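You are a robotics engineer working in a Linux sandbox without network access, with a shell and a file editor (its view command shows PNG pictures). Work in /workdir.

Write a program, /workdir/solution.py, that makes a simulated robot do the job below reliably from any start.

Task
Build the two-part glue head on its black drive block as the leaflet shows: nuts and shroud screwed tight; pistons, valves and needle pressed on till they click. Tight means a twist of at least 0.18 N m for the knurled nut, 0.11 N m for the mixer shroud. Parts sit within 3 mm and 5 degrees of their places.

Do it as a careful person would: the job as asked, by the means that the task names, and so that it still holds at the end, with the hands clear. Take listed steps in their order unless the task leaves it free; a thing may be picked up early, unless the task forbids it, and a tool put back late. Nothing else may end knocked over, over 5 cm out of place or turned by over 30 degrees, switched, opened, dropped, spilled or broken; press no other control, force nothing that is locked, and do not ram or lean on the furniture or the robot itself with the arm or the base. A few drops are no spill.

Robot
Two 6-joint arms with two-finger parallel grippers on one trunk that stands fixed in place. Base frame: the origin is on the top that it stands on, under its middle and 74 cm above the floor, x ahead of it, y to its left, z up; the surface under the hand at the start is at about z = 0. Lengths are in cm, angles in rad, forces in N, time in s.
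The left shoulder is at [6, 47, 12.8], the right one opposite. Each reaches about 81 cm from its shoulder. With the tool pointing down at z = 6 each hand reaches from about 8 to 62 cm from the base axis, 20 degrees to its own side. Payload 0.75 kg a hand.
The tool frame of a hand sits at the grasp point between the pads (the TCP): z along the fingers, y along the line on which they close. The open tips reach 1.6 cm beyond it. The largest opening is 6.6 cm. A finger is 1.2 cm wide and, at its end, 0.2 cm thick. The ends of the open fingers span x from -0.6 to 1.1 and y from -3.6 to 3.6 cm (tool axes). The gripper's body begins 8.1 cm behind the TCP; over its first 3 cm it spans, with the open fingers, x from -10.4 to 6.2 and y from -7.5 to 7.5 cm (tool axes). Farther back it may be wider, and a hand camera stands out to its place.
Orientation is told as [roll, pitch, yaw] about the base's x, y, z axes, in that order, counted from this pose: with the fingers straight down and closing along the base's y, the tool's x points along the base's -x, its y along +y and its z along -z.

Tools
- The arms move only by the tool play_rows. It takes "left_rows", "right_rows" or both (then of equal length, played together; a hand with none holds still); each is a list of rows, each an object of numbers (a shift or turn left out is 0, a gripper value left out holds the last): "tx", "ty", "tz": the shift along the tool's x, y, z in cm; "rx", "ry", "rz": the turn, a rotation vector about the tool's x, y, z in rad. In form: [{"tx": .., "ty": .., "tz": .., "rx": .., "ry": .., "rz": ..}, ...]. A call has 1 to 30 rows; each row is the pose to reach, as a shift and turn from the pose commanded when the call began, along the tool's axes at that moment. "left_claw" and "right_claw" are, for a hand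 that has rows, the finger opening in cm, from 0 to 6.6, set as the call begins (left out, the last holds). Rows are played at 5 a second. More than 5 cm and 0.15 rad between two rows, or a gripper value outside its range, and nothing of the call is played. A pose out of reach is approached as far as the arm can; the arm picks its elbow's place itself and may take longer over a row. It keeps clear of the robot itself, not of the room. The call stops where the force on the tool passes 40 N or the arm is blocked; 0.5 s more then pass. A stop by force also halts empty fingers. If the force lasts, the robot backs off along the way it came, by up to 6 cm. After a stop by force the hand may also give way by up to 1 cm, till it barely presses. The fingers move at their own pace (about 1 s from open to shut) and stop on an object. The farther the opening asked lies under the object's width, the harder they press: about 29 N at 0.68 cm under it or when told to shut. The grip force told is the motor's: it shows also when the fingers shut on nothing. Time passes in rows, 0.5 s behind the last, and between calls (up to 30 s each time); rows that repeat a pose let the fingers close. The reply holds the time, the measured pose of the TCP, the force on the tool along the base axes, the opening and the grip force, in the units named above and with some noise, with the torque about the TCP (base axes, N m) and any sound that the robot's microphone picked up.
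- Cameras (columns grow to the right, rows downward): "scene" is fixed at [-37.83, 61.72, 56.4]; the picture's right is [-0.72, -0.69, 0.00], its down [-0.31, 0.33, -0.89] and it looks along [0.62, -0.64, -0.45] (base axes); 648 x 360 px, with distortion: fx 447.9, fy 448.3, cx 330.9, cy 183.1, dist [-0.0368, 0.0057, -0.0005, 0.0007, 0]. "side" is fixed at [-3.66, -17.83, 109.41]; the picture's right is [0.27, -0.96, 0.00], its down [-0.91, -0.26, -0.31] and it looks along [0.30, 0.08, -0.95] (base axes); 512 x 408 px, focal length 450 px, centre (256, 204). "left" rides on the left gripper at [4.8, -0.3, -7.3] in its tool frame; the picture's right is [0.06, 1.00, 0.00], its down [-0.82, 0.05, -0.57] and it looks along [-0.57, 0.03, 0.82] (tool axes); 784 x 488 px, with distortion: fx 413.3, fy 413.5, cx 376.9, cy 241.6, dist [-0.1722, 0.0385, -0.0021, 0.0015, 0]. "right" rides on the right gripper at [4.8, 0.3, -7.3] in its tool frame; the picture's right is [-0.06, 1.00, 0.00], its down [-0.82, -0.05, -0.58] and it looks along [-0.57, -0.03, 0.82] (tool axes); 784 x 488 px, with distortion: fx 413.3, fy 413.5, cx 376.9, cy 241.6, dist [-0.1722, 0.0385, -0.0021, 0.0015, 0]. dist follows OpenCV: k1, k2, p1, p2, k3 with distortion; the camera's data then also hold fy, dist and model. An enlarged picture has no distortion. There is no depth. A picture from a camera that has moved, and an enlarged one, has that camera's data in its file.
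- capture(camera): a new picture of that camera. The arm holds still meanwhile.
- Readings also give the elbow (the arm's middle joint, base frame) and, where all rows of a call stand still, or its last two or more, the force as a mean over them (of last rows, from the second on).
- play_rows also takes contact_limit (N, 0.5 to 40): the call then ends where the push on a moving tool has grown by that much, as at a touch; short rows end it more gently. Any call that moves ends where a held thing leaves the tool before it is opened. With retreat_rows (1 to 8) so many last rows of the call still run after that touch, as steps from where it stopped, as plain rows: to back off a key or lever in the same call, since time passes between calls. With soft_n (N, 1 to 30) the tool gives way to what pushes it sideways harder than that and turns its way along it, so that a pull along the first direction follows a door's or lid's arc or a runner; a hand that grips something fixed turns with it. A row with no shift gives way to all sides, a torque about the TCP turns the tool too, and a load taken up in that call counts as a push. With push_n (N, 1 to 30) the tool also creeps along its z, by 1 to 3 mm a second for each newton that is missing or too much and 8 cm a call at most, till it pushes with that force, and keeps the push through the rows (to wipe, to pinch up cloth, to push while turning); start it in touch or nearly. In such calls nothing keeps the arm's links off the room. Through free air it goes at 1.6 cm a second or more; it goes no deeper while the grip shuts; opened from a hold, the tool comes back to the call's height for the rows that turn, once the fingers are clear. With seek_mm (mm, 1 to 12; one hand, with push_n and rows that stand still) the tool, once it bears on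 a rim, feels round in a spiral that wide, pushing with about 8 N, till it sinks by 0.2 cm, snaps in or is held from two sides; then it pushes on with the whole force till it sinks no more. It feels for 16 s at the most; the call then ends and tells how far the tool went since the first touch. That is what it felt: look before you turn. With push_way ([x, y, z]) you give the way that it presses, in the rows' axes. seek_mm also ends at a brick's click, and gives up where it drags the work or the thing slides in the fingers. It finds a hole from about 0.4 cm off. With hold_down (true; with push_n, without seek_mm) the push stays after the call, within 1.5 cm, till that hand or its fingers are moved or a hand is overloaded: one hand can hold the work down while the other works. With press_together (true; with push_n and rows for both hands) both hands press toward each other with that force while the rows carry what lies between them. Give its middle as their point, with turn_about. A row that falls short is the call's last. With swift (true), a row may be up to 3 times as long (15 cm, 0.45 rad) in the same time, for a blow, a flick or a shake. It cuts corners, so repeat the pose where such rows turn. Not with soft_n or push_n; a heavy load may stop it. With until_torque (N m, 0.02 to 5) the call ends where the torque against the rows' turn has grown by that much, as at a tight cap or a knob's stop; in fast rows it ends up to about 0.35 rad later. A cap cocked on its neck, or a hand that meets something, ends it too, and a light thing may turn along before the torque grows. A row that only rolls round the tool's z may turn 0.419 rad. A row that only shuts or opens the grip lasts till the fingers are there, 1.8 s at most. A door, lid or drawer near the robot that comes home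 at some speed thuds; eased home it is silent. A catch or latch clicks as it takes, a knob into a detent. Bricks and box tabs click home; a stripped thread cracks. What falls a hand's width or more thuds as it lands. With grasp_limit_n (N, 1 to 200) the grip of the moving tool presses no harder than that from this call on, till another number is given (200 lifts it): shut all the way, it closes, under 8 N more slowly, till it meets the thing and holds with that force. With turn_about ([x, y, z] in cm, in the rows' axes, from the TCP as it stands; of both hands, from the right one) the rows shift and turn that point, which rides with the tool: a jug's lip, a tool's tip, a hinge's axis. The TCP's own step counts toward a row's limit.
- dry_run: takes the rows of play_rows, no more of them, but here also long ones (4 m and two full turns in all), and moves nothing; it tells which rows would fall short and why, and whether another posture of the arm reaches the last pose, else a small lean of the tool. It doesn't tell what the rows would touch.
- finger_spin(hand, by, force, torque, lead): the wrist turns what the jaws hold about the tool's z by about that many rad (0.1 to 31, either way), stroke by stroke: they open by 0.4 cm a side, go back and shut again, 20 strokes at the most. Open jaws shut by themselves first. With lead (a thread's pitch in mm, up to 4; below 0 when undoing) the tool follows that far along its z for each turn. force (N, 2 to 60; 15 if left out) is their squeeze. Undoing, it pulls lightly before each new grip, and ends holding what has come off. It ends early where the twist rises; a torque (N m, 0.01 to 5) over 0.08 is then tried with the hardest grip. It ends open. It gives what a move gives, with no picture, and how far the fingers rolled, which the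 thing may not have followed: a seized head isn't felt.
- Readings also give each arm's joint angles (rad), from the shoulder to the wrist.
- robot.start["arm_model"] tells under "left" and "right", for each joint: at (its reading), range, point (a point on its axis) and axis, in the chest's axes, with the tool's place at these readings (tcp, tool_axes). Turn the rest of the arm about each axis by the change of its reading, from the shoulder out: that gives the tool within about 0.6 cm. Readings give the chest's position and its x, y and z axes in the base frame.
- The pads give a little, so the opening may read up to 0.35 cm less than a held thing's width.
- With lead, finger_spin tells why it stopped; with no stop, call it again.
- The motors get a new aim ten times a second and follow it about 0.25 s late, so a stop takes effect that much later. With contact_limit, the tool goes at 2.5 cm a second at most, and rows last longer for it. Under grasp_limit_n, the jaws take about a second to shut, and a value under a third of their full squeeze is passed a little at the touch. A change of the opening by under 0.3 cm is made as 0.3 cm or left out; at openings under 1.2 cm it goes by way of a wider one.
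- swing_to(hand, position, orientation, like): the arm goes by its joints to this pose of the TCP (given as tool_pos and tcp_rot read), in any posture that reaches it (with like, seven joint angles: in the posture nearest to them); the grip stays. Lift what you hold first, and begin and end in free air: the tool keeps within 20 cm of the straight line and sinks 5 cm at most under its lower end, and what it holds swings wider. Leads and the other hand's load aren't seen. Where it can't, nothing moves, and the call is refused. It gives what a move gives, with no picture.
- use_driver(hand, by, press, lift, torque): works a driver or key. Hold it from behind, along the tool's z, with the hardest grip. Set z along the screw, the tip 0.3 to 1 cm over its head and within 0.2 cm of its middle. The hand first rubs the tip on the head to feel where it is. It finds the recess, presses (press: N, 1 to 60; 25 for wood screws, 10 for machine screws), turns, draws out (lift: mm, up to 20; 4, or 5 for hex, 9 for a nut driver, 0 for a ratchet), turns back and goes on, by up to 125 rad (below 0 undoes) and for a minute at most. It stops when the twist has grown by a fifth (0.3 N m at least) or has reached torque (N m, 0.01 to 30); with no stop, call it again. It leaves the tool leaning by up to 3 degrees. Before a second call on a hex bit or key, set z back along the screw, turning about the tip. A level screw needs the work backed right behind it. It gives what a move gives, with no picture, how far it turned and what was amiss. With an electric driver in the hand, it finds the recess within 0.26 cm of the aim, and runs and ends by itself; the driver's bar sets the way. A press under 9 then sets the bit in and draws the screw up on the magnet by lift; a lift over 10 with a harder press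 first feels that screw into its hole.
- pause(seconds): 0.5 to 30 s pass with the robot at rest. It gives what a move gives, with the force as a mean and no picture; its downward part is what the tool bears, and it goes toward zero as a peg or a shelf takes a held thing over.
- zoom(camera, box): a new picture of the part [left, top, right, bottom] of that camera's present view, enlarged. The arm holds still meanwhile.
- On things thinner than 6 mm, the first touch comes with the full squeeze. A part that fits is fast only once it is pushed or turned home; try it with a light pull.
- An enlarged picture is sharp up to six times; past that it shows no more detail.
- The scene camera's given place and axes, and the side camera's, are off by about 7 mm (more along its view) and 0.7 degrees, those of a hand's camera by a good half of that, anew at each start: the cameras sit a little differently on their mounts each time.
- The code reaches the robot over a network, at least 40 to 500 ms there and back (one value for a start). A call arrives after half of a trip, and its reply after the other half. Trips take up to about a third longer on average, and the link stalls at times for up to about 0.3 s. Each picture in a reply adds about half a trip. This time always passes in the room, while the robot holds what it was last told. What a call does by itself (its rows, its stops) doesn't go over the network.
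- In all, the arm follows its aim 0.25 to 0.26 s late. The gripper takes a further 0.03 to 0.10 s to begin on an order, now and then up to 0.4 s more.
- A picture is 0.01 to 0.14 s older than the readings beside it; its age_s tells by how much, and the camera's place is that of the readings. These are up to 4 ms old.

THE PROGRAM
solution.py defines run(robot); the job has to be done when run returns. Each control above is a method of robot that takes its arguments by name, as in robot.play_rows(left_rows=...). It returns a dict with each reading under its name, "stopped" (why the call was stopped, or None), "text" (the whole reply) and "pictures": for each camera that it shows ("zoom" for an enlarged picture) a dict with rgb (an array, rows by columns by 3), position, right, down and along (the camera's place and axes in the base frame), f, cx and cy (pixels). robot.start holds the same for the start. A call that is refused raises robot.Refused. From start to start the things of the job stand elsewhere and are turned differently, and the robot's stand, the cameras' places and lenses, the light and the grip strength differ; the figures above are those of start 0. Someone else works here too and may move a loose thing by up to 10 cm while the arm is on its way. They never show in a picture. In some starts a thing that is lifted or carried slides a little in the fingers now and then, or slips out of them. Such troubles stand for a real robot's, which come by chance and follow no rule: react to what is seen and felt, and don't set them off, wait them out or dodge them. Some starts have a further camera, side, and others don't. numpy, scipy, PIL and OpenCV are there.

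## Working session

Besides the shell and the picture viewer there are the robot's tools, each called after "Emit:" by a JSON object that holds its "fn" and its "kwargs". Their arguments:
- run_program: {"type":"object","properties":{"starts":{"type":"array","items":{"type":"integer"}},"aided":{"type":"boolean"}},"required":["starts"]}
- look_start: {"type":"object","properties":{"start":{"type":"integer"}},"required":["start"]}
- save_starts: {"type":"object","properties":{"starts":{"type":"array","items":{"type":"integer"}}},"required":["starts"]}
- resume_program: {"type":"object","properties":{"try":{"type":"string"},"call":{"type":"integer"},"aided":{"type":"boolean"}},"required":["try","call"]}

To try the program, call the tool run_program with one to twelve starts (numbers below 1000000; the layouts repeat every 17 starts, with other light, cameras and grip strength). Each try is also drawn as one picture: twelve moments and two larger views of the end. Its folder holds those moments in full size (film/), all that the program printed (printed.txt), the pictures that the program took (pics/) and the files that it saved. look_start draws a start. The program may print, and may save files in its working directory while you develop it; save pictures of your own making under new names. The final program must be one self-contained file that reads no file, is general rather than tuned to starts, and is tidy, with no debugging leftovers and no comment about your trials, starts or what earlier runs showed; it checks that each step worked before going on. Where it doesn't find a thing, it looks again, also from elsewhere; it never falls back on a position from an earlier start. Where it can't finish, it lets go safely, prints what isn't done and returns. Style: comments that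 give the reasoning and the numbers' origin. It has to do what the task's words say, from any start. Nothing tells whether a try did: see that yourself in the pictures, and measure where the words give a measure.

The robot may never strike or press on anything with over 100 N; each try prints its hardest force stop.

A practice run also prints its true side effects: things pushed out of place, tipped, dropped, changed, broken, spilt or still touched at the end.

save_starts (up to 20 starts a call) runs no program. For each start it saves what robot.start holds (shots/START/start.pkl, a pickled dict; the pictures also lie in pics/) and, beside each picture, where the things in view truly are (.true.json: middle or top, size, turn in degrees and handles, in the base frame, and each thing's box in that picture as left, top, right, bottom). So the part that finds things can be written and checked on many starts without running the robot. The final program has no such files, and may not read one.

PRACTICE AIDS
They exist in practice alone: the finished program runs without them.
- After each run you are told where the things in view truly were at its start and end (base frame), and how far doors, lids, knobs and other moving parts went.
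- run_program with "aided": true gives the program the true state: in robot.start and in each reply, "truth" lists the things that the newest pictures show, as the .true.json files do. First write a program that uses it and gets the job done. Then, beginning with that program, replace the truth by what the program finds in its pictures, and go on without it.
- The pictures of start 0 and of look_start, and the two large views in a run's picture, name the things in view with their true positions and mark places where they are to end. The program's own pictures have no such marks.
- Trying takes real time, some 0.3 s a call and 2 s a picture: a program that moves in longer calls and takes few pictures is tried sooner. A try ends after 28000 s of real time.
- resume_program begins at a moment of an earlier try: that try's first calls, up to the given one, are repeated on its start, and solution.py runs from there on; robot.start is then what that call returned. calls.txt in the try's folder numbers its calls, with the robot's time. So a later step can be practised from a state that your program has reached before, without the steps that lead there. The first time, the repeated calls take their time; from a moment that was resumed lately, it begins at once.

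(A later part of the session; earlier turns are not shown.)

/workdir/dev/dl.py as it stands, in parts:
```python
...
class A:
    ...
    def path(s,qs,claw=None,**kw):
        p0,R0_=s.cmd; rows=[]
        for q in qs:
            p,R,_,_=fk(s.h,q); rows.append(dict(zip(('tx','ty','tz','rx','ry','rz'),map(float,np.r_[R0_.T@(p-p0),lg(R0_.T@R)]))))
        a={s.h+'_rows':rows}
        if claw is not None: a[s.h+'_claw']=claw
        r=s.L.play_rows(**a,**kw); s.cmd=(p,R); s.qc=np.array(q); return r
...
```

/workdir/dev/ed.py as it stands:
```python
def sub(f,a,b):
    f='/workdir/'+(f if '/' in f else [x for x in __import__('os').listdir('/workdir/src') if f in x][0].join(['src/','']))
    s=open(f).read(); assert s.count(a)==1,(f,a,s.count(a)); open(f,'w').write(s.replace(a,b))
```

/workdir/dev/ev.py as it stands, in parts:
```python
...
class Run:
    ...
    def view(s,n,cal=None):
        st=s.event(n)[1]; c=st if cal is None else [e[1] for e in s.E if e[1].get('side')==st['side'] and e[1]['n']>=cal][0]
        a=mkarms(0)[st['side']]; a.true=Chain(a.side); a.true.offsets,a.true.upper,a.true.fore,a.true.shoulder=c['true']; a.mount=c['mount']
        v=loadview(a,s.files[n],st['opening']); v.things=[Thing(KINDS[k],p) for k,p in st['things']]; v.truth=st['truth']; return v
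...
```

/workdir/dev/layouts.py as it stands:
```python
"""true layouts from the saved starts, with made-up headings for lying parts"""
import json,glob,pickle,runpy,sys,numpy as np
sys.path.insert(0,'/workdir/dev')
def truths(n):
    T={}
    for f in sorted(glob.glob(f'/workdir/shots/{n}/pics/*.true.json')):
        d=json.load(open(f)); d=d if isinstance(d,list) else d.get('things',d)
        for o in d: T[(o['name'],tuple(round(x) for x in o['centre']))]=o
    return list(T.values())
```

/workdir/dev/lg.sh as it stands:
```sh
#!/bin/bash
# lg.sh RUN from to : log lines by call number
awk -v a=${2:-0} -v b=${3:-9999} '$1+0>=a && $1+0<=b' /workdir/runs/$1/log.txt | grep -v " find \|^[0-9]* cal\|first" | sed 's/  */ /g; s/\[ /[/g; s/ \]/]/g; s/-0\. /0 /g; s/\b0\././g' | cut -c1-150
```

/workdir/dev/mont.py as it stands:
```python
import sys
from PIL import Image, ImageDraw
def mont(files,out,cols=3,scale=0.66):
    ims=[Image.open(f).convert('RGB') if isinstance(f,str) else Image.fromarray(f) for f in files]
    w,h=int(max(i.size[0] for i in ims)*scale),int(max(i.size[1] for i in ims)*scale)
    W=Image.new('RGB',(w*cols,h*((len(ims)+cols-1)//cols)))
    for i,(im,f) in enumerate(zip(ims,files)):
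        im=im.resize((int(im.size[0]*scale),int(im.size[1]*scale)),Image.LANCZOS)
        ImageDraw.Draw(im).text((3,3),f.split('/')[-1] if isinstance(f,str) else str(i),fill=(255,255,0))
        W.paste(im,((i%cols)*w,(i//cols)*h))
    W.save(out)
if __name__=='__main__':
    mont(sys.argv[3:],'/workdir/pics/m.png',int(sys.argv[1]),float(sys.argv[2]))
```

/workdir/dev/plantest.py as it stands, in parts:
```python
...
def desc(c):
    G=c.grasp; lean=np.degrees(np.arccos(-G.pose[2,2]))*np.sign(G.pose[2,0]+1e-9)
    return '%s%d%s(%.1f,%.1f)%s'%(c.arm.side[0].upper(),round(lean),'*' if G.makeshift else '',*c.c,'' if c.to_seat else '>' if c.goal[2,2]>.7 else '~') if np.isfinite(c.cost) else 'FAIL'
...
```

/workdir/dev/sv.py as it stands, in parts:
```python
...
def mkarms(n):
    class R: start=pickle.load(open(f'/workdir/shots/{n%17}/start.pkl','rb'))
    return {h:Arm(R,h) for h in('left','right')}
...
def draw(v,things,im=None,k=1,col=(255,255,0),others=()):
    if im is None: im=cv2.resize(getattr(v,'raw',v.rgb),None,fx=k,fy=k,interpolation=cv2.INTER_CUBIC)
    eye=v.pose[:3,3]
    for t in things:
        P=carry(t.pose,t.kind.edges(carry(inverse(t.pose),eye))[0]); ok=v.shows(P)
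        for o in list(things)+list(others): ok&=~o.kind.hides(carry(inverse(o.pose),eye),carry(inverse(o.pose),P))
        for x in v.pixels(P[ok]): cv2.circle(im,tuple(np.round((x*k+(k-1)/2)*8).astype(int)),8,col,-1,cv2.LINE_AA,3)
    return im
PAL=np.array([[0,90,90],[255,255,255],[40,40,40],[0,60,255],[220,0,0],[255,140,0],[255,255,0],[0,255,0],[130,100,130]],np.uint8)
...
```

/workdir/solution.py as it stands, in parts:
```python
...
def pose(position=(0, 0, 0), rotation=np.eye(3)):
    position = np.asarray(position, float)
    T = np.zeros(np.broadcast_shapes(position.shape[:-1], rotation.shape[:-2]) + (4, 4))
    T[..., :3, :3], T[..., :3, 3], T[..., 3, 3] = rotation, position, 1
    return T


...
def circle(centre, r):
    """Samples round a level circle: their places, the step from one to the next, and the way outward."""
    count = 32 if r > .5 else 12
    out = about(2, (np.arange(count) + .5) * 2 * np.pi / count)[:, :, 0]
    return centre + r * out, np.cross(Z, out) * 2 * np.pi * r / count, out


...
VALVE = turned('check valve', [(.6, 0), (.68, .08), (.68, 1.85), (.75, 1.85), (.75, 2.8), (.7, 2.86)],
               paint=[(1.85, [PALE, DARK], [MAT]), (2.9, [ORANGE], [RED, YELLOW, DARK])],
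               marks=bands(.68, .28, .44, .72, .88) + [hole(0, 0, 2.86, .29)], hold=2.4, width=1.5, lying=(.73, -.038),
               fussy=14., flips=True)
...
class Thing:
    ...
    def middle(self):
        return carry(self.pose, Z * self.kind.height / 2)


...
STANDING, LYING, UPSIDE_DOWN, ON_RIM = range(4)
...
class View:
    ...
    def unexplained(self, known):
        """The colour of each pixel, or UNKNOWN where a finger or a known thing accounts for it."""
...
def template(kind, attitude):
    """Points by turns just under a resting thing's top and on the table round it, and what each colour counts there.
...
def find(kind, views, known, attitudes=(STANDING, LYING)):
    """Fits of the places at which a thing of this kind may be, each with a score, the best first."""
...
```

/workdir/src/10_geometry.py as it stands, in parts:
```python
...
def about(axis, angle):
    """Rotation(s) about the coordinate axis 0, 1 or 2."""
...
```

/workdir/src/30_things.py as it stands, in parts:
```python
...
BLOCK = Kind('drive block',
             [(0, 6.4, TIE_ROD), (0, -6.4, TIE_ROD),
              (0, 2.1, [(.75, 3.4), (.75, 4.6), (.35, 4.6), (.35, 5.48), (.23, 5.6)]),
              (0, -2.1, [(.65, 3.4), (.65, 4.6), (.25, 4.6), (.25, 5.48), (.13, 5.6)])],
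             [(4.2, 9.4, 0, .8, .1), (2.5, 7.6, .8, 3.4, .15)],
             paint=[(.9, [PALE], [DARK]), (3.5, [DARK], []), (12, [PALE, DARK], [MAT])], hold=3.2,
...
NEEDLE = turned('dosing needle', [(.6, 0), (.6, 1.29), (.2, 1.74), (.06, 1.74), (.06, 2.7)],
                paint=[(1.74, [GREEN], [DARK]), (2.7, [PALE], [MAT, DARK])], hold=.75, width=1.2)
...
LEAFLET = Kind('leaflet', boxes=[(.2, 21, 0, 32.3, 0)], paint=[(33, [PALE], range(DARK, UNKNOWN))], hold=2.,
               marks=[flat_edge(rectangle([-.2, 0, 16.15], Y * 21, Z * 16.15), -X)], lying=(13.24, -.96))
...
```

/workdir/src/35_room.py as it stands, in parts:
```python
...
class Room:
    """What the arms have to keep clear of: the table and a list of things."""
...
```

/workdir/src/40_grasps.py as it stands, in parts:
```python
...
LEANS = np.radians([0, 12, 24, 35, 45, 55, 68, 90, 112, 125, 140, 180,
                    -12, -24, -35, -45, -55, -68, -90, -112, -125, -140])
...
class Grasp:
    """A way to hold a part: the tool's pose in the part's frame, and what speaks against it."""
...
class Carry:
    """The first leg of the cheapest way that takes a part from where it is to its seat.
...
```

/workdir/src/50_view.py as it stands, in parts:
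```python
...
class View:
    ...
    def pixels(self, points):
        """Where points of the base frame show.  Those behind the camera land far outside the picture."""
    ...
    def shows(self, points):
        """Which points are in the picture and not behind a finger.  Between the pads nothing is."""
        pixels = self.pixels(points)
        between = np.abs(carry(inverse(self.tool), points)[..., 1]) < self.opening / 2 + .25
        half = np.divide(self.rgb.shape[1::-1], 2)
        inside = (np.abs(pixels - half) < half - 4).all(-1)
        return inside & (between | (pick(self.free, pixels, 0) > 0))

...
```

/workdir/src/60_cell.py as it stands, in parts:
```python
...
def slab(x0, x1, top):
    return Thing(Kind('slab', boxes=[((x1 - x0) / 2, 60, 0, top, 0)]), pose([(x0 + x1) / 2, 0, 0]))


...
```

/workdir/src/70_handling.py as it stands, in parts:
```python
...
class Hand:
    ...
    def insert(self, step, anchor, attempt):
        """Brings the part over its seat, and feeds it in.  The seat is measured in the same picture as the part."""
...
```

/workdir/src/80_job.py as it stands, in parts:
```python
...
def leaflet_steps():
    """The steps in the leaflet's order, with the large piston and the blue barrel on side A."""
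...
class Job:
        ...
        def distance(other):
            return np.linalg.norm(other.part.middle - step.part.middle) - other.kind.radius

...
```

View /workdir/start0/pics/000_scene.png

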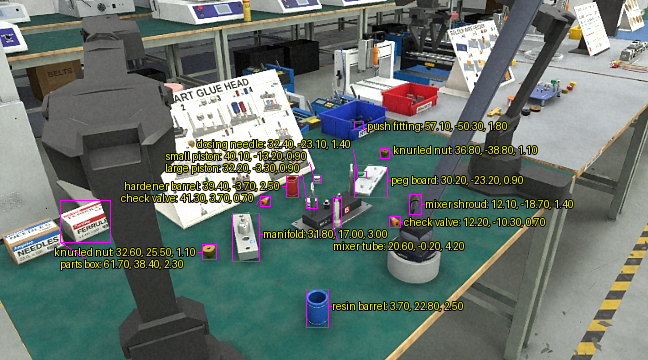

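```bash
cd /workdir; dev/lg.sh 039_start9 241 310; echo ...; dev/lg.sh 039_start9 634 690;  echo ...; dev/lg.sh 039_start9 705 775
```

```text
241 seated q .51 a 196 [.02 .02 -.12] [.1 -.2 .1] err [.01 .01 -.2] tilt 0/0 c .96
241 DONE manifold 440.4
241 PLAN knurled nut [24.89 24.19 1.03] left lean 0 cost 1.1 (.5 .6) seat
243 before q .74 a 42 [.02 -.01 -.02] [. . -.] err [.02 -.09 -.09] tilt 0/0 
248 gripped 2.48 [-.04 .04 -.14] B -1
251 in hand q .74 a 47 [-.36 .03 -.21] [. .8 .] err [. -.01 -.08] tilt 1/0 
251 anchor q .58 a 95 [0 .06 -.15] [0 -.1 .1] 
257 entry [-.17 -.11 1.3] [-.8 .2] B -8 2.48 
258 entry [.09 -.07 1.15] [-1.1 -.6] B -6 2.48 
259 down [.09 -.06 1.16] [-.5 -.1] B 12 2.48 
260 shove [.06 .23 .64] [.8 .2] B 3 2.44 
262 ! heard: thud
265 seated q .06 a 44 [0 .13 .59] [-1.1 -.2 -.] err [9.14 -16.93 11.32] tilt 1/90 c .00
265 TROUBLE Lost('it is not on its seat')
269 seated q .17 a 49 [0 -.1 -.4] [1.2 . .] err [9.14 -17.19 10.33] tilt 1/90 c .00
273 PLAN knurled nut [10.46 25.42 1.23] left lean 35 cost 2.9 (1.4 .9) seat
275 before q .69 a 36 [.05 -.14 .07] [. .8 .1] err [.18 -.12 -.] tilt 91/90 
280 gripped 2.44 [-.04 -.02 .05] B 3
283 in hand q .86 a 36 [-.22 .03 -.12] [. .2 .] err [0 0 -.13] tilt 0/1 
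283 anchor q .60 a 45 [-.01 -.01 -.05] [-.2 . -.2] 
289 entry [.01 .05 1.33] [.4 .4] B -3 2.44 
290 entry [.11 -.05 1.04] [.1 .1] B -3 2.44 
291 down [.13 -.03 1.02] [-.3 -.3] B -6 2.44 
292 shove [.12 -.04 1.02] [-.4 -.4] B 8 2.44 
292 TROUBLE Trouble('it did not go in')
296 in hand q .88 a 36 [. 0 -.01] [-.1 .2 -.] err [-.02 -.01 -.17] tilt 1/0 
296 anchor q .69 a 47 [-.01 -.01 -.04] [-.2 0 -.2] 
305 entry [.08 0 1.18] [-.1 .] B -2 2.44 
306 entry [-.14 -.05 1.1] [.1 -.1] B 0 2.44 
307 down [-.11 -.04 1.06] [-.2 .4] B 8 2.44 
308 shove [-.1 -.07 1.06] [-.2 .3] B 12 2.44 
308 TROUBLE Trouble('it did not go in')
...
634 PLAN check valve [23.5 30. 1.4] left lean 0 cost 1.8 (.5 1.3) seat
636 before q .63 a 56 [-.26 .14 .04] [. . .] err [-.03 -.13 -.06] tilt 0/0 
640 gripped 1.33 [.03 .01 .06] B -0
643 in hand q .77 a 73 [-.36 .03 -.17] [.3 -.4 .] err [-.03 .01 -.12] tilt 1/0 
643 anchor q .51 a 100 [.01 -.05 .07] [.1 . -.1] err [.01 .03 -.17] tilt 0/0 
649 entry [.05 -.09 1.4] [-.2 .1] B 2 1.37 
650 entry [.08 -.2 1.36] [-.5 -.2] B 4 1.37 
651 down [.11 -.34 1.33] [-1.3 -.6] B 7 1.37 
652 shove [.05 -.16 1.32] [-.8 -.6] B 8 1.37 
652 TROUBLE Trouble('it did not go in')
656 in hand q .72 a 74 [. 0 -.1] [.2 4.5 .] err [.02 .01 -.1] tilt 4/5 
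656 anchor q .51 a 103 [.01 -.03 .07] [.1 . -.] err [.01 .01 -.16] tilt 0/0 
665 entry [.1 0 1.47] [-.9 -.3] B -8 1.37 
666 entry [.1 .03 1.47] [-1.5 -.5] B -3 1.37 
667 down [.13 -.44 1.25] [-1.2 -.3] B 10 1.37 
668 shove [.1 -.17 1.2] [-.5 -.1] B 11 1.37 
668 TROUBLE Trouble('it did not go in')
672 in hand q .75 a 76 [-.06 . -.21] [-.6 7.6 .1] err [0 .09 -.05] tilt 8/7 
672 anchor q .50 a 93 [-.01 -.01 .02] [.1 .1 .1] err [.01 .03 -.12] tilt 0/0 
678 entry [.09 -.06 1.26] [-.1 -.1] B 1 1.37 
679 entry [.08 -.04 1.14] [-.1 -.2] B 2 1.37 
680 down [.09 -.05 .88] [-.2 -.2] B 4 1.37 
681 press 9 [.06 .1 .71] [.2 .2] B 8 1.37 
682 press 12 [.05 .13 .69] [.4 .2] B 12 1.37 
683 press 15 [.05 .16 .65] [.5 .3] B 17 1.37 
683 TROUBLE Trouble('it did not go home')
687 in hand q .71 a 73 [-.07 0 -.05] [-.5 -5.6 .1] err [0 .05 -.09] tilt 6/7 
687 anchor q .49 a 79 [.01 -.07 .08] [.1 .1 .1] err [.02 .01 -.19] tilt 0/0 
...
705 TROUBLE Trouble('it does not go in')
705 PLAN check valve [23.24 30.14 1.44] left lean 0 cost 2.0 (.8 1.2) seat
707 before q .65 a 58 [-.18 .13 .04] [. . -.] err [-.01 -.09 -.02] tilt 0/0 
711 gripped 1.37 [-.09 -.06 .02] B 2
714 in hand q .75 a 73 [-.34 .03 -.18] [.5 -.2 .] err [.04 -.01 -.11] tilt 1/1 
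714 anchor q .52 a 101 [-.02 -.06 .08] [.1 .1 -.] err [. .02 -.18] tilt 0/0 
723 entry [.08 -.06 1.49] [-.2 -.1] B 5 1.37 
723 entry [.08 -.06 1.49] [-.2 -.1] B 5 1.37 
724 down [.1 -.18 1.44] [-1.1 -.4] B 11 1.37 
725 shove [-.01 .2 1.43] [-.3 -.1] B 10 1.37 
725 TROUBLE Trouble('it did not go in')
729 in hand q .76 a 72 [-.02 0 -.06] [-.1 -1.4 -.] err [-.03 .03 -.02] tilt 1/1 
729 anchor q .48 a 102 [-.02 -.04 .06] [.1 .1 .] err [-.01 .02 -.17] tilt 0/0 
736 entry [.02 -.02 1.46] [.9 .3] B 1 1.37 
737 entry [.04 -.03 1.45] [.9 .3] B 6 1.37 
738 down [.06 -.14 1.44] [-1.2 -.3] B 3 1.37 
739 shove [.06 -.16 1.44] [-.9 -.2] B 11 1.37 
739 TROUBLE Trouble('it did not go in')
743 in hand q .74 a 76 [.01 . -.02] [.4 2.4 .] err [-.02 .03 -.1] tilt 2/3 
743 anchor q .49 a 109 [-.01 -.05 .05] [.1 . -.] err [-.01 .04 -.16] tilt 0/0 
751 entry [-.03 -.07 1.37] [-.9 -.2] B -9 1.37 
752 entry [.03 -.11 1.3] [-1.4 -.3] B -7 1.37 
753 down [.07 -.19 .83] [-.2 -.] B 4 1.37 
754 press 9 [.07 -.11 .64] [-.1 .] B 10 1.37 
755 press 12 [.07 -.01 .36] [0 .] B 8 1.37 
756 ! heard: snap
756 press 15 [.05 .15 -.03] [.2 .1] B 12 1.37 CLICK
759 DONE check valve 1331.9
759 PLAN check valve [2.19 -27.21 .64] right lean 35 cost 10.1 (3.4 .3) ('stand', array([22., -33.]))
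763 before q .69 a 67 [.07 .05 .04] [0 -1.1 -2.8] err [.09 .17 -.02] tilt 88/88 
767 gripped 1.37 [-.07 -.06 .08] B 1
769 ! stopped in row 5 (right hand): the held thing left the tool; the commanded pose is now the measured one
770 TROUBLE Lost('it slipped out of the fingers')
```

```bash
cd /workdir/dev; cat > /tmp/v.py <<'E'
import sys; sys.path.insert(0,'/workdir/dev')
from ev import *
r=Run('039_start5')
ims=[]
for n in (838,840):
    v=r.view(n); p=v.pixels(np.array([[20,-9.8,1.]]))[0].astype(int); x,y=np.clip(p,[100,75],[684,413])
    ims.append(cv2.resize(v.raw[y-75:y+75,x-100:x+100],None,fx=2.5,fy=2.5))
    print([o for o in v.truth if 'valve' in o['name']])
mont(ims,'/tmp/a.png',2,1.)
E
OMP_NUM_THREADS=1 python3 /tmp/v.py | cut -c1-400
```

```text
[{'name': 'check valve', 'centre': [24.5, 9.9, 10.7], 'size': [1.5, 1.5, 2.9], 'yaw': -53.0, 'tilt': 0, 'foot_top_z': [9.2, 12.1]}, {'name': 'check valve', 'centre': [20.2, -9.6, 1.5], 'size': [1.5, 1.5, 2.9], 'yaw': -68.0, 'tilt': 180, 'foot_top_z': [0.0, 2.9]}]
[{'name': 'check valve', 'centre': [24.5, 9.9, 10.7], 'size': [1.5, 1.5, 2.9], 'yaw': -53.0, 'tilt': 0, 'foot_top_z': [9.2, 12.1]}, {'name': 'check valve', 'centre': [20.2, -9.6, 1.5], 'size': [1.5, 1.5, 2.9], 'yaw': -68.0, 'tilt': 180, 'foot_top_z': [0.0, 2.9]}]
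```

View /tmp/a.png

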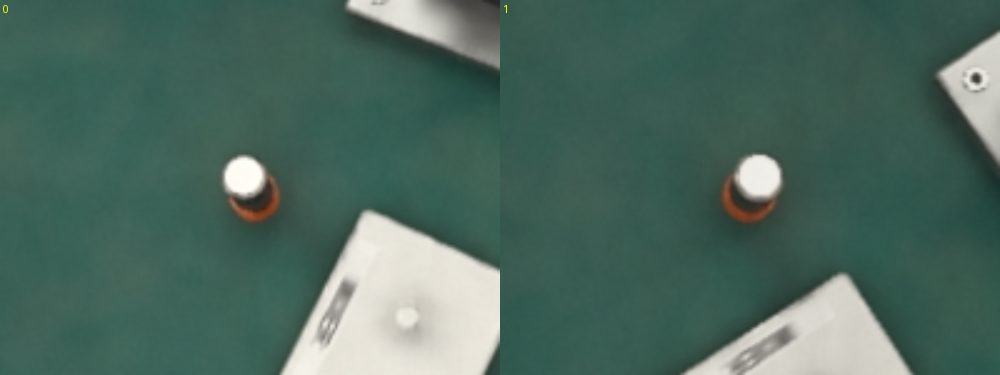

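```bash
cd /workdir/dev; python3 build.py exp/dev.py >/dev/null 2>&1; cd /workdir; cat dev/build.py; head -30 dev/sv.py; sed -n 1,124p src/50_view.py
```

```text
import sys,glob,re
s='\n\n'.join(open(f).read().rstrip('\n')+'\n' for f in sorted(glob.glob('/workdir/src/*.py')))
if len(sys.argv)==1: s=''.join(l for l in s.splitlines(True) if not l.rstrip().endswith('# DEV'))
for f in sys.argv[1:]: s+='\n\n'+open(f).read()
open('/workdir/solution.py','w').write(s); compile(s,'solution.py','exec'); print(len(s.splitlines()),'lines')
"""offline access to the survey pictures"""
import sys,glob,pickle,json,time; sys.path[:0]=['/workdir','/workdir/dev']; sys.dont_write_bytecode=True
from solution import *
from PIL import Image
from mont import mont
np.set_printoptions(precision=2,suppress=True,linewidth=200)
KINDS={k.name:k for k in(LARGE_PISTON,SMALL_PISTON,RESIN_BARREL,HARDENER_BARREL,MANIFOLD,NUT,VALVE,MIXER,SHROUD,NEEDLE,PEG_BOARD,LEAFLET)}
def mkarms(n):
    class R: start=pickle.load(open(f'/workdir/shots/{n%17}/start.pkl','rb'))
    return {h:Arm(R,h) for h in('left','right')}
def loadview(arm,f,opening=6.6):
    p=json.load(open(f[:-4]+'.json')); p['rgb']=np.array(Image.open(f).convert('RGB')); arm.opening=opening; v=View(arm,p); v.name=f; v.raw=p['rgb']; return v
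def survey(n,run='023'):
    d=f'/workdir/runs/{run}_start{n}'; S=pickle.load(open(d+'/shots.pkl','rb')); A=mkarms(n); fs=[f for f in sorted(glob.glob(d+'/pics/*.png')) if '/000' not in f]; V=[]; T={}
    for (h,tag,p,truth,q),f in zip(S,fs):
        v=loadview(A[h],f); v.tag=tag; V.append(v)
        for o in truth or []: T[(o['name'],tuple(round(x) for x in o['centre']))]=o
    return A,V,list(T.values())
def draw(v,things,im=None,k=1,col=(255,255,0),others=()):
    if im is None: im=cv2.resize(getattr(v,'raw',v.rgb),None,fx=k,fy=k,interpolation=cv2.INTER_CUBIC)
    eye=v.pose[:3,3]
    for t in things:
        P=carry(t.pose,t.kind.edges(carry(inverse(t.pose),eye))[0]); ok=v.shows(P)
        for o in list(things)+list(others): ok&=~o.kind.hides(carry(inverse(o.pose),eye),carry(inverse(o.pose),P))
        for x in v.pixels(P[ok]): cv2.circle(im,tuple(np.round((x*k+(k-1)/2)*8).astype(int)),8,col,-1,cv2.LINE_AA,3)
    return im
PAL=np.array([[0,90,90],[255,255,255],[40,40,40],[0,60,255],[220,0,0],[255,140,0],[255,255,0],[0,255,0],[130,100,130]],np.uint8)
def calibrated(n):
    A,V,T=survey(n); c,B=pickle.load(open(f'/workdir/dev/cal/{n}.pkl','rb'))
    for h,a in A.items(): a.true,a.mount=c[h]
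# ---------------------------------------------------------------- pictures

# What one shut finger and its carriage cover, as seen from the camera; triangulated, in the tool's frame.
FINGER_OUTLINE = np.array([[.8, 0, 1.7], [2.1, 2.2, -3.6], [2.3, 8, -3.6], [-3.4, 8, -6.5], [-3.4, .8, -6.5],
                           [-.3, 0, 1.75], [.8, 0, 1.7]])


class View:
    """A picture of a hand's camera, with the posture in which it was taken."""

    def __init__(self, arm, picture):
        self.arm, self.opening = arm, arm.opening
        axes = Rotation.from_matrix(np.column_stack([picture[name] for name in ('right', 'down', 'along')]))
        self.q = arm.chain.solve(pose(picture['position'], axes.as_matrix()) @ inverse(arm.told_mount))
        self.rgb = cv2.GaussianBlur(np.ascontiguousarray(picture['rgb'], np.uint8), (0, 0), .7)
        self.focal = np.array([picture['f'], picture.get('fy') or picture['f']], np.float32)
        self.centre = np.array([picture['cx'], picture['cy']], np.float32)
        self.lens = [float(k) for k in picture.get('dist', [0] * 4)][:4]
        self.colours = None
        self.place()

    def place(self):
        """Works out where the camera was and what the fingers cover, by the arm's present calibration."""
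        self.tool = self.arm.tool(self.q)
        self.pose = self.tool @ self.arm.mount
        self.free = np.ones(self.rgb.shape[:2], np.uint8)
        outline = np.linspace(FINGER_OUTLINE[:-1], FINGER_OUTLINE[1:], 8, axis=1).reshape(-1, 3) + Y * self.opening / 2
        for sign in 1, -1:
            cv2.fillPoly(self.free, [self.pixels(carry(self.tool, outline * [1, sign, 1])).astype(np.int32)], 0)
        self.free = cv2.erode(self.free, np.ones((11, 11), np.uint8))

    def pixels(self, points):
        """Where points of the base frame show.  Those behind the camera land far outside the picture."""
        x, y, z = np.moveaxis(carry(inverse(self.pose).astype(points.dtype), points), -1, 0)
        z = np.maximum(z, .3 * np.hypot(x, y) + 1e-3)
        x, y = x / z, y / z
        k1, k2, p1, p2 = self.lens
        rr = x * x + y * y
        grow = 1 + rr * (k1 + k2 * rr) + 2 * (p1 * y + p2 * x)
        return np.stack([x * grow + p2 * rr, y * grow + p1 * rr], -1) * self.focal + self.centre

    def shows(self, points):
        """Which points are in the picture and not behind a finger.  Between the pads nothing is."""
        pixels = self.pixels(points)
        between = np.abs(carry(inverse(self.tool), points)[..., 1]) < self.opening / 2 + .25
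        half = np.divide(self.rgb.shape[1::-1], 2)
        inside = (np.abs(pixels - half) < half - 4).all(-1)
        return inside & (between | (pick(self.free, pixels, 0) > 0))

    def edge_peaks(self, pixels, normals, reach):
        """The strongest edges that cross each normal: their distances along it, and strengths from 0 to 1."""
        steps = np.arange(-reach - 2, reach + 3)
        lines = pixels[:, None] + steps[:, None] * normals[:, None]
        profile = sum(cv2.remap(self.rgb, (lines + aside * normals[:, None, ::-1] * [1, -1]).astype(np.float32), None,
                                cv2.INTER_LINEAR, borderMode=cv2.BORDER_REPLICATE) / 3 for aside in (-1.5, 0, 1.5))
        slope = np.linalg.norm(profile[:, 2:] - profile[:, :-2], axis=2)
        before, at, after = slope[:, :-2], slope[:, 1:-1], slope[:, 2:]
        offsets = steps[2:-2] + np.clip((before - after) / np.minimum(2 * (before - 2 * at + after), -1e-6), -.5, .5)
        contrast = (at > before) * (at >= after) * at / (profile[:, 2:-2].mean(2) + 40)
        best = np.argsort(-contrast, axis=1)[:, :7]
        contrast = np.take_along_axis(contrast, best, 1)
        return np.take_along_axis(offsets, best, 1), contrast ** 2 / (contrast ** 2 + .18 ** 2)

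    def unexplained(self, known):
        """The colour of each pixel, or UNKNOWN where a finger or a known thing accounts for it."""
        if self.colours is None:
            self.colours = colours_of(self.rgb, self.free == 0)
        colours = np.where(self.free > 0, self.colours, UNKNOWN).astype(np.uint8)
        for thing in known:
            expected = np.zeros_like(colours)   # one bit for each colour
            every = [PALE, DARK] + [colour for _, own, allowed in thing.kind.paint for colour in (*own, *allowed)]
            for centre, (hx, hy, hz), r in thing.kind.prisms:
                rim = circle(centre, r + .15)[0] if r else rectangle(centre, X * (hx + .3), Y * (hy + .3))[0]
                patches = [(np.linspace(rim - Z * hz, rim + Z * hz, 2 + int(hz / 2)), every)]
                if not r and hx > 1:   # a flat top shows its own coat only, so a part that lies on it stands out
                    top = rectangle(centre + Z * hz, X * (hx - .2), Y * (hy - .2))[0]
                    patches.append((top, sum(thing.kind.coat(centre[2]), [])))
                for points, shown in patches:
                    points = carry(thing.pose, points)
                    points = points[(points - self.pose[:3, 3]) @ self.pose[:3, 2] > 1]
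                    if len(points):
                        cv2.fillConvexPoly(expected, cv2.convexHull(self.pixels(points).astype(np.int32)),
                                           sum(1 << colour for colour in set(shown)))
            colours[expected >> colours & 1 > 0] = UNKNOWN
        return colours


def pick(image, pixels, outside):
    """The values of an image at pixels."""
    column, row = np.moveaxis((pixels + 1.5).astype(np.int32), -1, 0)
    framed = cv2.copyMakeBorder(image, 1, 1, 1, 1, cv2.BORDER_CONSTANT, value=outside)
    return framed[np.clip(row, 0, len(framed) - 1), np.clip(column, 0, framed.shape[1] - 1)]


# Logarithms of red over green and of blue over green, less the mat's own, which takes out the colour cast.
HUES = {MAT: (0, 0), PALE: (.52, .06), BLUE: (.1, .45), RED: (1.15, .05), ORANGE: (1.05, -.4),
        YELLOW: (.62, -.5), GREEN: (-.3, -.27)}


def colours_of(rgb, fingers):
    """Names the colour of each pixel.  Greys are pale or dark by comparison with the mat.

    How strong the colours are is told by how far the grey of the fingers lies from the mat's green.
    """
    light = np.log(rgb + np.float32(10))
    r, g, b = (some := light[::5, ::5].reshape(-1, 3)).T
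    usual = np.log([[60., 100, 93]] * 100)   # counts only if hardly any mat is in view
    light -= np.median(np.r_[some[(g - r > .2) & (np.abs(g - b - .08) < .25)], usual], axis=0)
    red, blue = light[..., 0] - light[..., 1], light[..., 2] - light[..., 1]
    red *= HUES[PALE][0] / np.clip(np.median(red[fingers]), .48, .9)
    nearest = np.argmin([(red - u) ** 2 + 3 * (blue - v) ** 2 for u, v in HUES.values()], 0)
    colours = np.array(list(HUES), np.uint8)[nearest]
    colours[(colours == PALE) & (light.mean(2) < .27)] = DARK
    return colours


def viewpoints(arm, room, target, distances, slant=.6):
    """Postures in which the camera sees the target just beyond the fingertips, from many sides."""
    side, tilt, spin, far = np.random.default_rng(0).random((4, 600))
    R = about(2, 6.28 * side) @ about(1, slant * np.sqrt(tilt)) @ about(2, 6.28 * spin) @ about(0, np.pi)
    eyes = target - R[:, :, 2] * np.interp(far, [0, 1], distances)[:, None]
    postures = arm.solve(pose(eyes, R @ about(0, -.1)) @ inverse(arm.mount))
    postures = postures[(joint_room(postures) > .05) & (np.abs(postures[:, [3, 5]]) < [1.3, 1.7]).all(1)]
    return postures[room.clearance(arm, postures, OPEN) > 2.5]
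```

```bash
cd /workdir/dev; cat > /tmp/v.py <<'E'
import sys; sys.path.insert(0,'/workdir/dev')
from ev import *
import solution as S
r=Run('039_start5')
V=[r.view(n) for n in (838,840)]
known=[t for t in V[0].things if not (t.kind is VALVE and t.pose[2,3]<8 and np.hypot(*(t.middle[:2]-[20,-9.8]))<30 and t.middle[2]<9.9)]
print([(t.kind.name,t.middle.round(1)) for t in V[0].things if t.kind is VALVE])
F=find(VALVE,V,known,[UPSIDE_DOWN]); f=F[0]; print(f.colour,f.quality,f.pose[:3,3])
rest,points,counts=template(VALVE,UPSIDE_DOWN); print(points[:12],counts[:2])
ims=[]
for v in V:
    c=v.unexplained(known); th=Thing(VALVE,f.pose); P=th.middle+(points-Thing(VALVE,rest).middle); px=v.pixels(P)
    im=PAL[c].copy(); k=5; p=px.mean(0).astype(int); im=cv2.resize(im[p[1]-40:p[1]+40,p[0]-50:p[0]+50],None,fx=k,fy=k,interpolation=0)
    for i,x in enumerate(px): cv2.circle(im,tuple(((x-p+[50,40])*k).astype(int)),2,(255,0,255) if i%2 else (0,0,255),-1)
    ims.append(im)
mont(ims,'/tmp/a.png',2,1.)
E
OMP_NUM_THREADS=1 python3 /tmp/v.py | cut -c1-400
```

```text
[('check valve', array([18.3, -8.3,  8.1])), ('check valve', array([24.6,  9.5, 10.6]))]
0.3085714476449149 0.5797199122589918 [19.98 -9.82  2.8 ]
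[[-0.37  0.5   0.38]
 [ 1.26  0.45  0.  ]
 [ 0.42 -0.46  0.45]
 [ 0.11  1.34 -0.  ]
 [-0.52  0.18  2.6 ]
 [ 0.98 -0.92  0.  ]
 [ 0.54 -0.11  2.6 ]
 [-1.15  0.7   0.  ]
 [-0.45 -0.43  0.81]
 [-0.71 -1.14  0.  ]
 [ 0.44  0.41  0.8 ]
 [-1.25 -0.3  -0.  ]] [[-1.  -1.   0.3 -1.   0.3  1.   0.3 -1.   0. ]
 [ 1.  -1.  -0.3 -1.   0.  -1.   0.   0.   0. ]]
```

View /tmp/a.png

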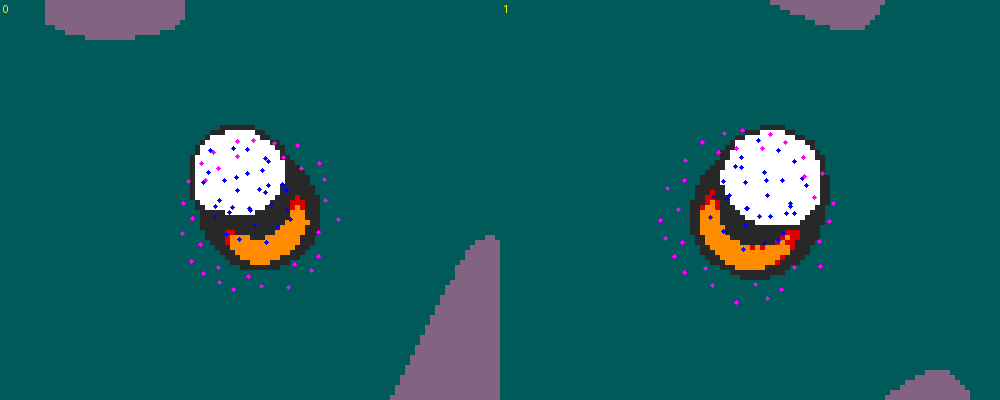

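```bash
cd /workdir/dev; cat falltest.py; cat ../src/35_room.py | sed -n 1,75p
```

```text
"""plans the way to the seat for parts that have fallen anywhere, in any attitude: falltest.py SEED COUNT [kind]"""
from plantest import *
rng=np.random.default_rng(int(sys.argv[1]))
for trial in range(int(sys.argv[2])):
    n=int(rng.integers(17)); arms=list(mkarms(n).values()); B,things=world(n); P={}
    for s in STEPS: P[s]=max((t for t in things if t.kind is s.kind and t not in P.values()),key=lambda t:t.middle[1])
    opts=[(i,a) for i,s in enumerate(STEPS) for a in [LYING]+[UPSIDE_DOWN]*s.kind.flips+[ON_RIM]*(s.kind is NUT) if len(sys.argv)<4 or sys.argv[3] in s.kind.name]
    i,att=opts[(trial+int(sys.argv[1])*7)%len(opts)]; s=STEPS[i]; p=P[s]
    for o in STEPS[:i]: P[o].pose=B@o.seat
    room=Room([t for t in things if t is not p])
    for _ in range(200):
        w=rng.random()**2; xy=(p.middle*(1-w)+B[:3,3]*w)[:2]+rng.normal(0,5,2)
        where=resting(s.kind,xy,rng.random()*6.28,att)
        if xy[0]>0 and room.distance(carry(where,s.kind.rims[:,0])).min()>-.2: break
    p.pose=where; txt=''
    for k in range(5):
        c=Carry(arms,room,s.kind,p.pose,B@s.seat,s.entry+1.3); txt+=desc(c); near=room.distance(carry(where,s.kind.rims[:,0])).min(); p.pose=c.goal
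        if c.to_seat or not np.isfinite(c.cost): break
    print(n,s.kind.name,'SLUR'[att],xy.round(0),'gap %.1f'%near,txt,flush=True)
# ---------------------------------------------------------------- keeping clear

def finger_balls():
    """One shut finger as balls.  Rows: z, its two edges in x, its inner and outer face in y."""
    sections = np.array([[1.5, -.35, .85, 0, .2], [.6, -.6, 1.1, .08, .42], [-.5, -.9, 1.3, .2, .8],
                         [-2, -1.5, 1.7, .35, 1.4], [-4, -2.3, 2.3, .55, 2.2], [-7, -2.8, 2.8, .7, 2.7]])[::-1]
    balls = []
    for z in (1.5, 1., .5, 0, -.6, -1.3, -2.2, -3.3, -4.6, -6.2):
        x0, x1, inner, outer = (np.interp(z, sections[:, 0], column) for column in sections.T[1:])
        r = (outer - inner) / 2
        balls += [[x, inner + r, z, r] for x in np.linspace(x0 + r, x1 - r, 3)]
    return np.array(balls)


FINGER = finger_balls()
# The rail of the fingers, the camera on +x, the housing on -x and the wrist, each with 0.4 cm to spare.
HAND_BODY = np.array([[x, y, -9.3, 2.2] for x in (-1, .6) for y in np.linspace(-6.1, 6.1, 6)]
                     + [[4.9, 0, -8.3, 1.7], [3.2, 0, -10.5, 2], [-8.4, 0, -12, 3.7], [-4.4, 0, -12.5, 3.7],
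                        [0, 0, -13, 4], [0, 0, -17, 4], [0, 0, -20.5, 4]])


JOINT_LEVERS = np.array([45., 45, 40, 18, 20, 9])   # cm that the hand sweeps per rad of each joint
CRUISING_HEIGHT = 8.   # clears the tallest loose part, wherever someone may have put it


def arm_balls(arm, postures, opening, load):
    """For each posture, the middles of the balls that fill hand, load and forearm; and their radii."""
    balls = np.concatenate([FINGER, FINGER * [1, -1, 1, 1], HAND_BODY] + [load] * (load is not None))
    spread = np.r_[np.repeat([.5, -.5], len(FINGER)), np.zeros(len(balls) - 2 * len(FINGER))]
    elbow, wrist, T = arm.true.links(np.atleast_2d(postures))
    hand = carry(T, balls[:, :3]) + spread[:, None] * (T[:, :3, 1] * np.reshape(opening, (-1, 1)))[:, None]
    forearm = wrist[:, None] + np.linspace(.15, .9, 5)[:, None] * (elbow - wrist)[:, None]
    return np.concatenate([hand, forearm], 1), np.r_[balls[:, 3], [4] * 5]


class Room:
    """What the arms have to keep clear of: the table and a list of things."""

    def __init__(self, things):
        self.solids = [(inverse(thing.pose @ pose(centre)), np.array(half) - [r, r, 0], r, thing.margin,
                        carry(thing.pose, centre), np.linalg.norm(half))
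                       for thing in things for centre, half, r in thing.kind.prisms]

    def distance(self, points, beyond=5.):
        """Distance of points from the nearest thing, exact up to `beyond`."""
        flat = points.reshape(-1, 3).astype(np.float32)
        nearest = np.full(len(flat), beyond, np.float32)
        for to_local, half, r, margin, centre, size in self.solids:
            reach = size + margin + beyond
            near = np.flatnonzero(np.abs(flat[:, 2] - centre[2]) < reach)
            near = near[np.abs(flat[near, 1] - centre[1]) < reach]
            out = np.abs(carry(to_local, flat[near])) - half
            side = np.hypot(np.maximum(out[:, 0], 0), np.maximum(out[:, 1], 0)) - r - margin
            side += np.minimum(out[:, :2].max(1), 0)
            away = np.hypot(np.maximum(side, 0), np.maximum(out[:, 2], 0)) + np.minimum(np.maximum(side, out[:, 2]), 0)
            nearest[near] = np.minimum(nearest[near], away)
        return nearest.reshape(points.shape[:-1])

    def clearance(self, arm, postures, opening, load=None):
        """For each posture, the least room round hand, forearm and the balls of a load; 3 at most."""
        points, radii = arm_balls(arm, postures, opening, load)
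        # The robot judges by its own model of the arm how near the hand is to a stand.
        told = points + (arm.chain.tool(postures) - arm.tool(postures))[..., None, :3, 3]
        room = np.min([self.distance(points, 7.), ROUND_STANDS.distance(told, 7.), points[..., 2]], axis=0)
        return np.minimum((room - radii).min(1), 3)

    def route(self, arm, goal, opening, load=None):
        """A joint path from where the arm stands to the goal, by way of a lazily checked road map."""
        ends = np.array([arm.q, goal])
        random = np.random.default_rng(0)

        def lowest(postures):
            points, radii = arm_balls(arm, postures, opening, load)
            return (points[..., 2] - radii).min(1)
```

```bash
cd /workdir/dev; cat > /tmp/v.py <<'E'
import sys; sys.path.insert(0,'/workdir/dev')
from ev import *
r=Run('039_start13')
n=max(e[1]['n'] for e in r.E if e[0]=='picture' and e[1]['n']<=739)
v=r.view(n); print([(t.kind.name,t.pose[:3,3].round(1),t.pose[:3,2].round(2)) for t in v.things if t.kind in(NEEDLE,LEAFLET)])
mont([draw(v,[t for t in v.things if t.kind in(NEEDLE,LEAFLET)],k=1)],'/tmp/a.png',1,1.)
E
OMP_NUM_THREADS=1 python3 /tmp/v.py | cut -c1-400
```

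```text
[('leaflet', array([47.3, -7.3,  0.1]), array([ 0.57, -0.06,  0.82])), ('dosing needle', array([46.8, -3.1,  0.6]), array([-0.43, -0.9 , -0.  ]))]
```

View /tmp/a.png

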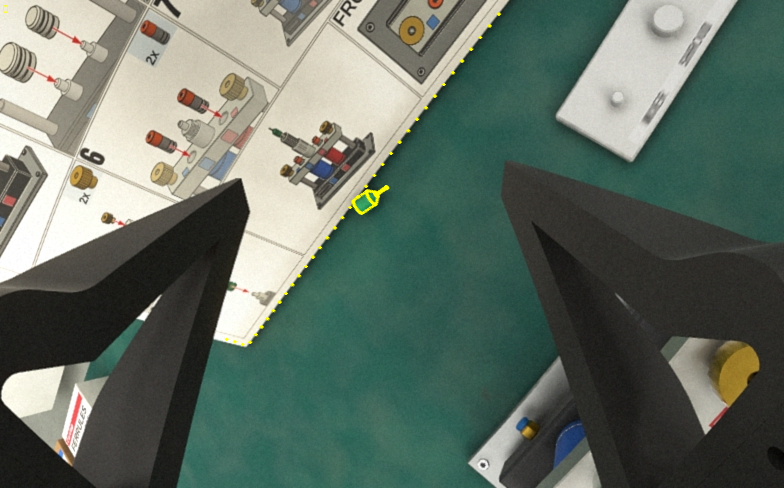

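```bash
cd /workdir/dev; cat > /tmp/e.py <<'E'
import sys; sys.path.insert(0,'/workdir/dev')
from ed import sub
sub('56_find',"(solid.distance(inside + .45 * Z) > -.12)]","(solid.distance(inside + .45 * Z) > 0)]")
sub('40_grasps',"""    return [Grasp(about(1, np.pi - lean), .55, [.2, 0, 1], kind.foot, 1, True) for lean in LEANS if abs(lean) < 1.3]""",
"""    width = max(kind.foot, kind.width)   # leaning pads reach down to its wider end
    return [Grasp(about(1, np.pi - lean), .55, [.2, 0, 1], width, 1, True) for lean in LEANS if abs(lean) < 1.3]""")
E
python3 /tmp/e.py; python3 build.py exp/dev.py 2>&1 | tail -1; cd ..; python3 dev/build.py exp/dev.py; cd dev; head -20 plantest.py | cut -c1-220; cat > /tmp/v.py <<'E'
import sys; sys.path.insert(0,'/workdir/dev')
from ev import *
from plantest import desc
r=Run('039_start13')
n=max(e[1]['n'] for e in r.E if e[0]=='picture' and e[1]['n']<=739)
v=r.view(n); arms=list(mkarms(13).values()); p=[t for t in v.things if t.kind is NEEDLE][0]; B=[t for t in v.things if t.kind is BLOCK][0].pose
s=leaflet_steps()[-1]
for m in (1,.25,0,-.3):
    for t in v.things:
        if t.kind is LEAFLET: t.margin=m
    room=Room([t for t in v.things if t is not p]+[slab(max(B[0,3]+25.5,p.middle[0]+3),70,9)])
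    c=Carry(arms,room,NEEDLE,p.pose,B@s.seat,2.2); print(m,desc(c))
E
OMP_NUM_THREADS=1 python3 /tmp/v.py | cut -c1-400
```

```text
FileNotFoundError: [Errno 2] No such file or directory: 'exp/dev.py'
2163 lines
"""plans the whole job offline from the survey of a run: plantest.py RUN..."""
from ev import *
def desc(c):
    G=c.grasp; lean=np.degrees(np.arccos(-G.pose[2,2]))*np.sign(G.pose[2,0]+1e-9)
    return '%s%d%s(%.1f,%.1f)%s'%(c.arm.side[0].upper(),round(lean),'*' if G.makeshift else '',*c.c,'' if c.to_seat else '>' if c.goal[2,2]>.7 else '~') if np.isfinite(c.cost) else 'FAIL'
from layouts import truths
STEPS=leaflet_steps()
def world(n,rng=None):
    b=pickle.load(open('/workdir/dev/blocks.pkl','rb'))[n]; B=np.array([min((14.5,19.5,24.5),key=lambda x:abs(x-b[0])),np.clip(b[1],-8,7),0])
    T=true_things(truths(n))
    for t in T:
        t.margin=1. if t.kind is LEAFLET else .25
        if t.kind is SHROUD: t.pose=pose(t.middle,about(2,np.random.default_rng(n).random()*6.28))@pose(-t.middle)@t.pose
    return pose(B),[Thing(BLOCK,pose(B)),Thing(POST,pose())]+[Thing(STAND,pose([6,y,0])) for y in(47,-47)]+[slab(max([B[0]+25.5]+[t.middle[0]+3 for t in T if t.kind.width]),70,9)]+T
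if __name__=='__main__':
  only=sys.argv[1]
  for n in map(int,sys.argv[2:]):
    arms=list(mkarms(n).values()); B,things=world(n); out=[]; t0=time.time(); P={}
    for s in STEPS: P[s]=max((t for t in things if t.kind is s.kind and t not in P.values()),key=lambda t:t.middle[1])
    fixed=[t for t in things if t not in P.values()]
1 FAIL
0.25 R64*(5.8,1.3)~
0 R-68(9.3,2.6)
-0.3 R-68(9.3,2.6)
```

```bash
cd /workdir/dev; cat ft.py | cut -c1-260; grep -n "JOINT_RANGE\|LIMITS" ../src/*.py | head -4; cat > /tmp/v.py <<'E'
import sys; sys.path.insert(0,'/workdir/dev')
from ev import *
ims=[]
for name,xy in(('039_start14',(-11.9,20.7)),('039_start9',(-4.9,-30.6))):
    r=Run(name); ns=[e[1]['n'] for e in r.E if e[0]=='picture'][-22:]
    best=None
    for n in ns:
        v=r.view(n); P=np.array([[*xy,.7]])
        if v.shows(P)[0]:
            d=np.linalg.norm(v.pixels(P)[0]-v.centre)
            if best is None or d<best[0]: best=(d,n,v)
    v=best[2]; im=v.raw.copy(); cv2.circle(im,tuple(v.pixels(P)[0].astype(int)),25,(255,0,255),1)
    for x in (-3,-10,-15):
        L=np.array([[x,y,0.] for y in np.arange(-50,50,1.)]); 
        for p in v.pixels(L[v.shows(L)]): cv2.circle(im,tuple(p.astype(int)),1,(255,255,0),-1)
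    ims.append(im)
mont(ims,'/tmp/a.png',2,.7)
E
OMP_NUM_THREADS=1 python3 /tmp/v.py | cut -c1-400
```

```text
"""offline finder test on the survey views of finished runs: ft.py 'PAT' [kind]"""
from ev import *
def survey_views(r):
    pics=[e for e in r.E if e[0]=='picture']
    first=[e for e in r.E if e[0]=='before'][0][1]['n'] if any(e[0]=='before' for e in r.E) else pics[-1][1]['n']
    V=[]
    for e in pics:
        n=e[1]['n']
        if n>=first: break
        try: v=r.view(n,cal=first)
        except IndexError: v=r.view(n,cal=[p[1]['n'] for p in pics if p[1]['side']==e[1]['side']][-1])
        v.n=n; V.append(v)
    things=r.view(first).things
    T={}
    for v in V:
        for o in v.truth: T[(o['name'],tuple(round(x) for x in o['centre']))]=o
    return V,things,list(T.values())
if __name__=='__main__':
  for d in sorted(sum((glob.glob('/workdir/runs/'+p) for p in sys.argv[1].split()),[])):
    r=Run(os.path.basename(d)); V,things,T=survey_views(r)
    block=[t for t in things if t.kind is BLOCK][0]; A=align(block)
    V=[v for v in V if v.pose[2,3]>31.5][:16]
    for t in things:
        if t.kind is LEAFLET: t.margin=1.
    out=[]
    for k in TO_FIND[2:]:
        if len(sys.argv)>2 and sys.argv[2] not in k.name or k.name in[o[0] for o in out]: continue
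        known=[t for t in things if t.kind not in TO_FIND[TO_FIND.index(k):]]
        true=[carry(A,o['centre']) for o in T if o['name']==k.name]
        fits=find(k,V,known)
        ok=[min(np.linalg.norm(Thing(k,f.pose).middle-c) for c in true)<.6 for f in fits]
        good=[max([f.score for f in fits if np.linalg.norm(Thing(k,f.pose).middle-c)<.6],default=0) for c in true]
        far=[f.score for f in fits if min(np.linalg.norm(Thing(k,f.pose).middle-c) for c in true)>1.5]
        out.append((k.name,min(good),max(far,default=0)))
    print(d[-11:],len(V),' '.join('%s %.2f/%.2f%s'%(n.split()[-1][:4] if 'pist' not in n else n[:3],g,b,'!'*int(g<max(b+.1,.75))) for n,g,b in out),flush=True)
```

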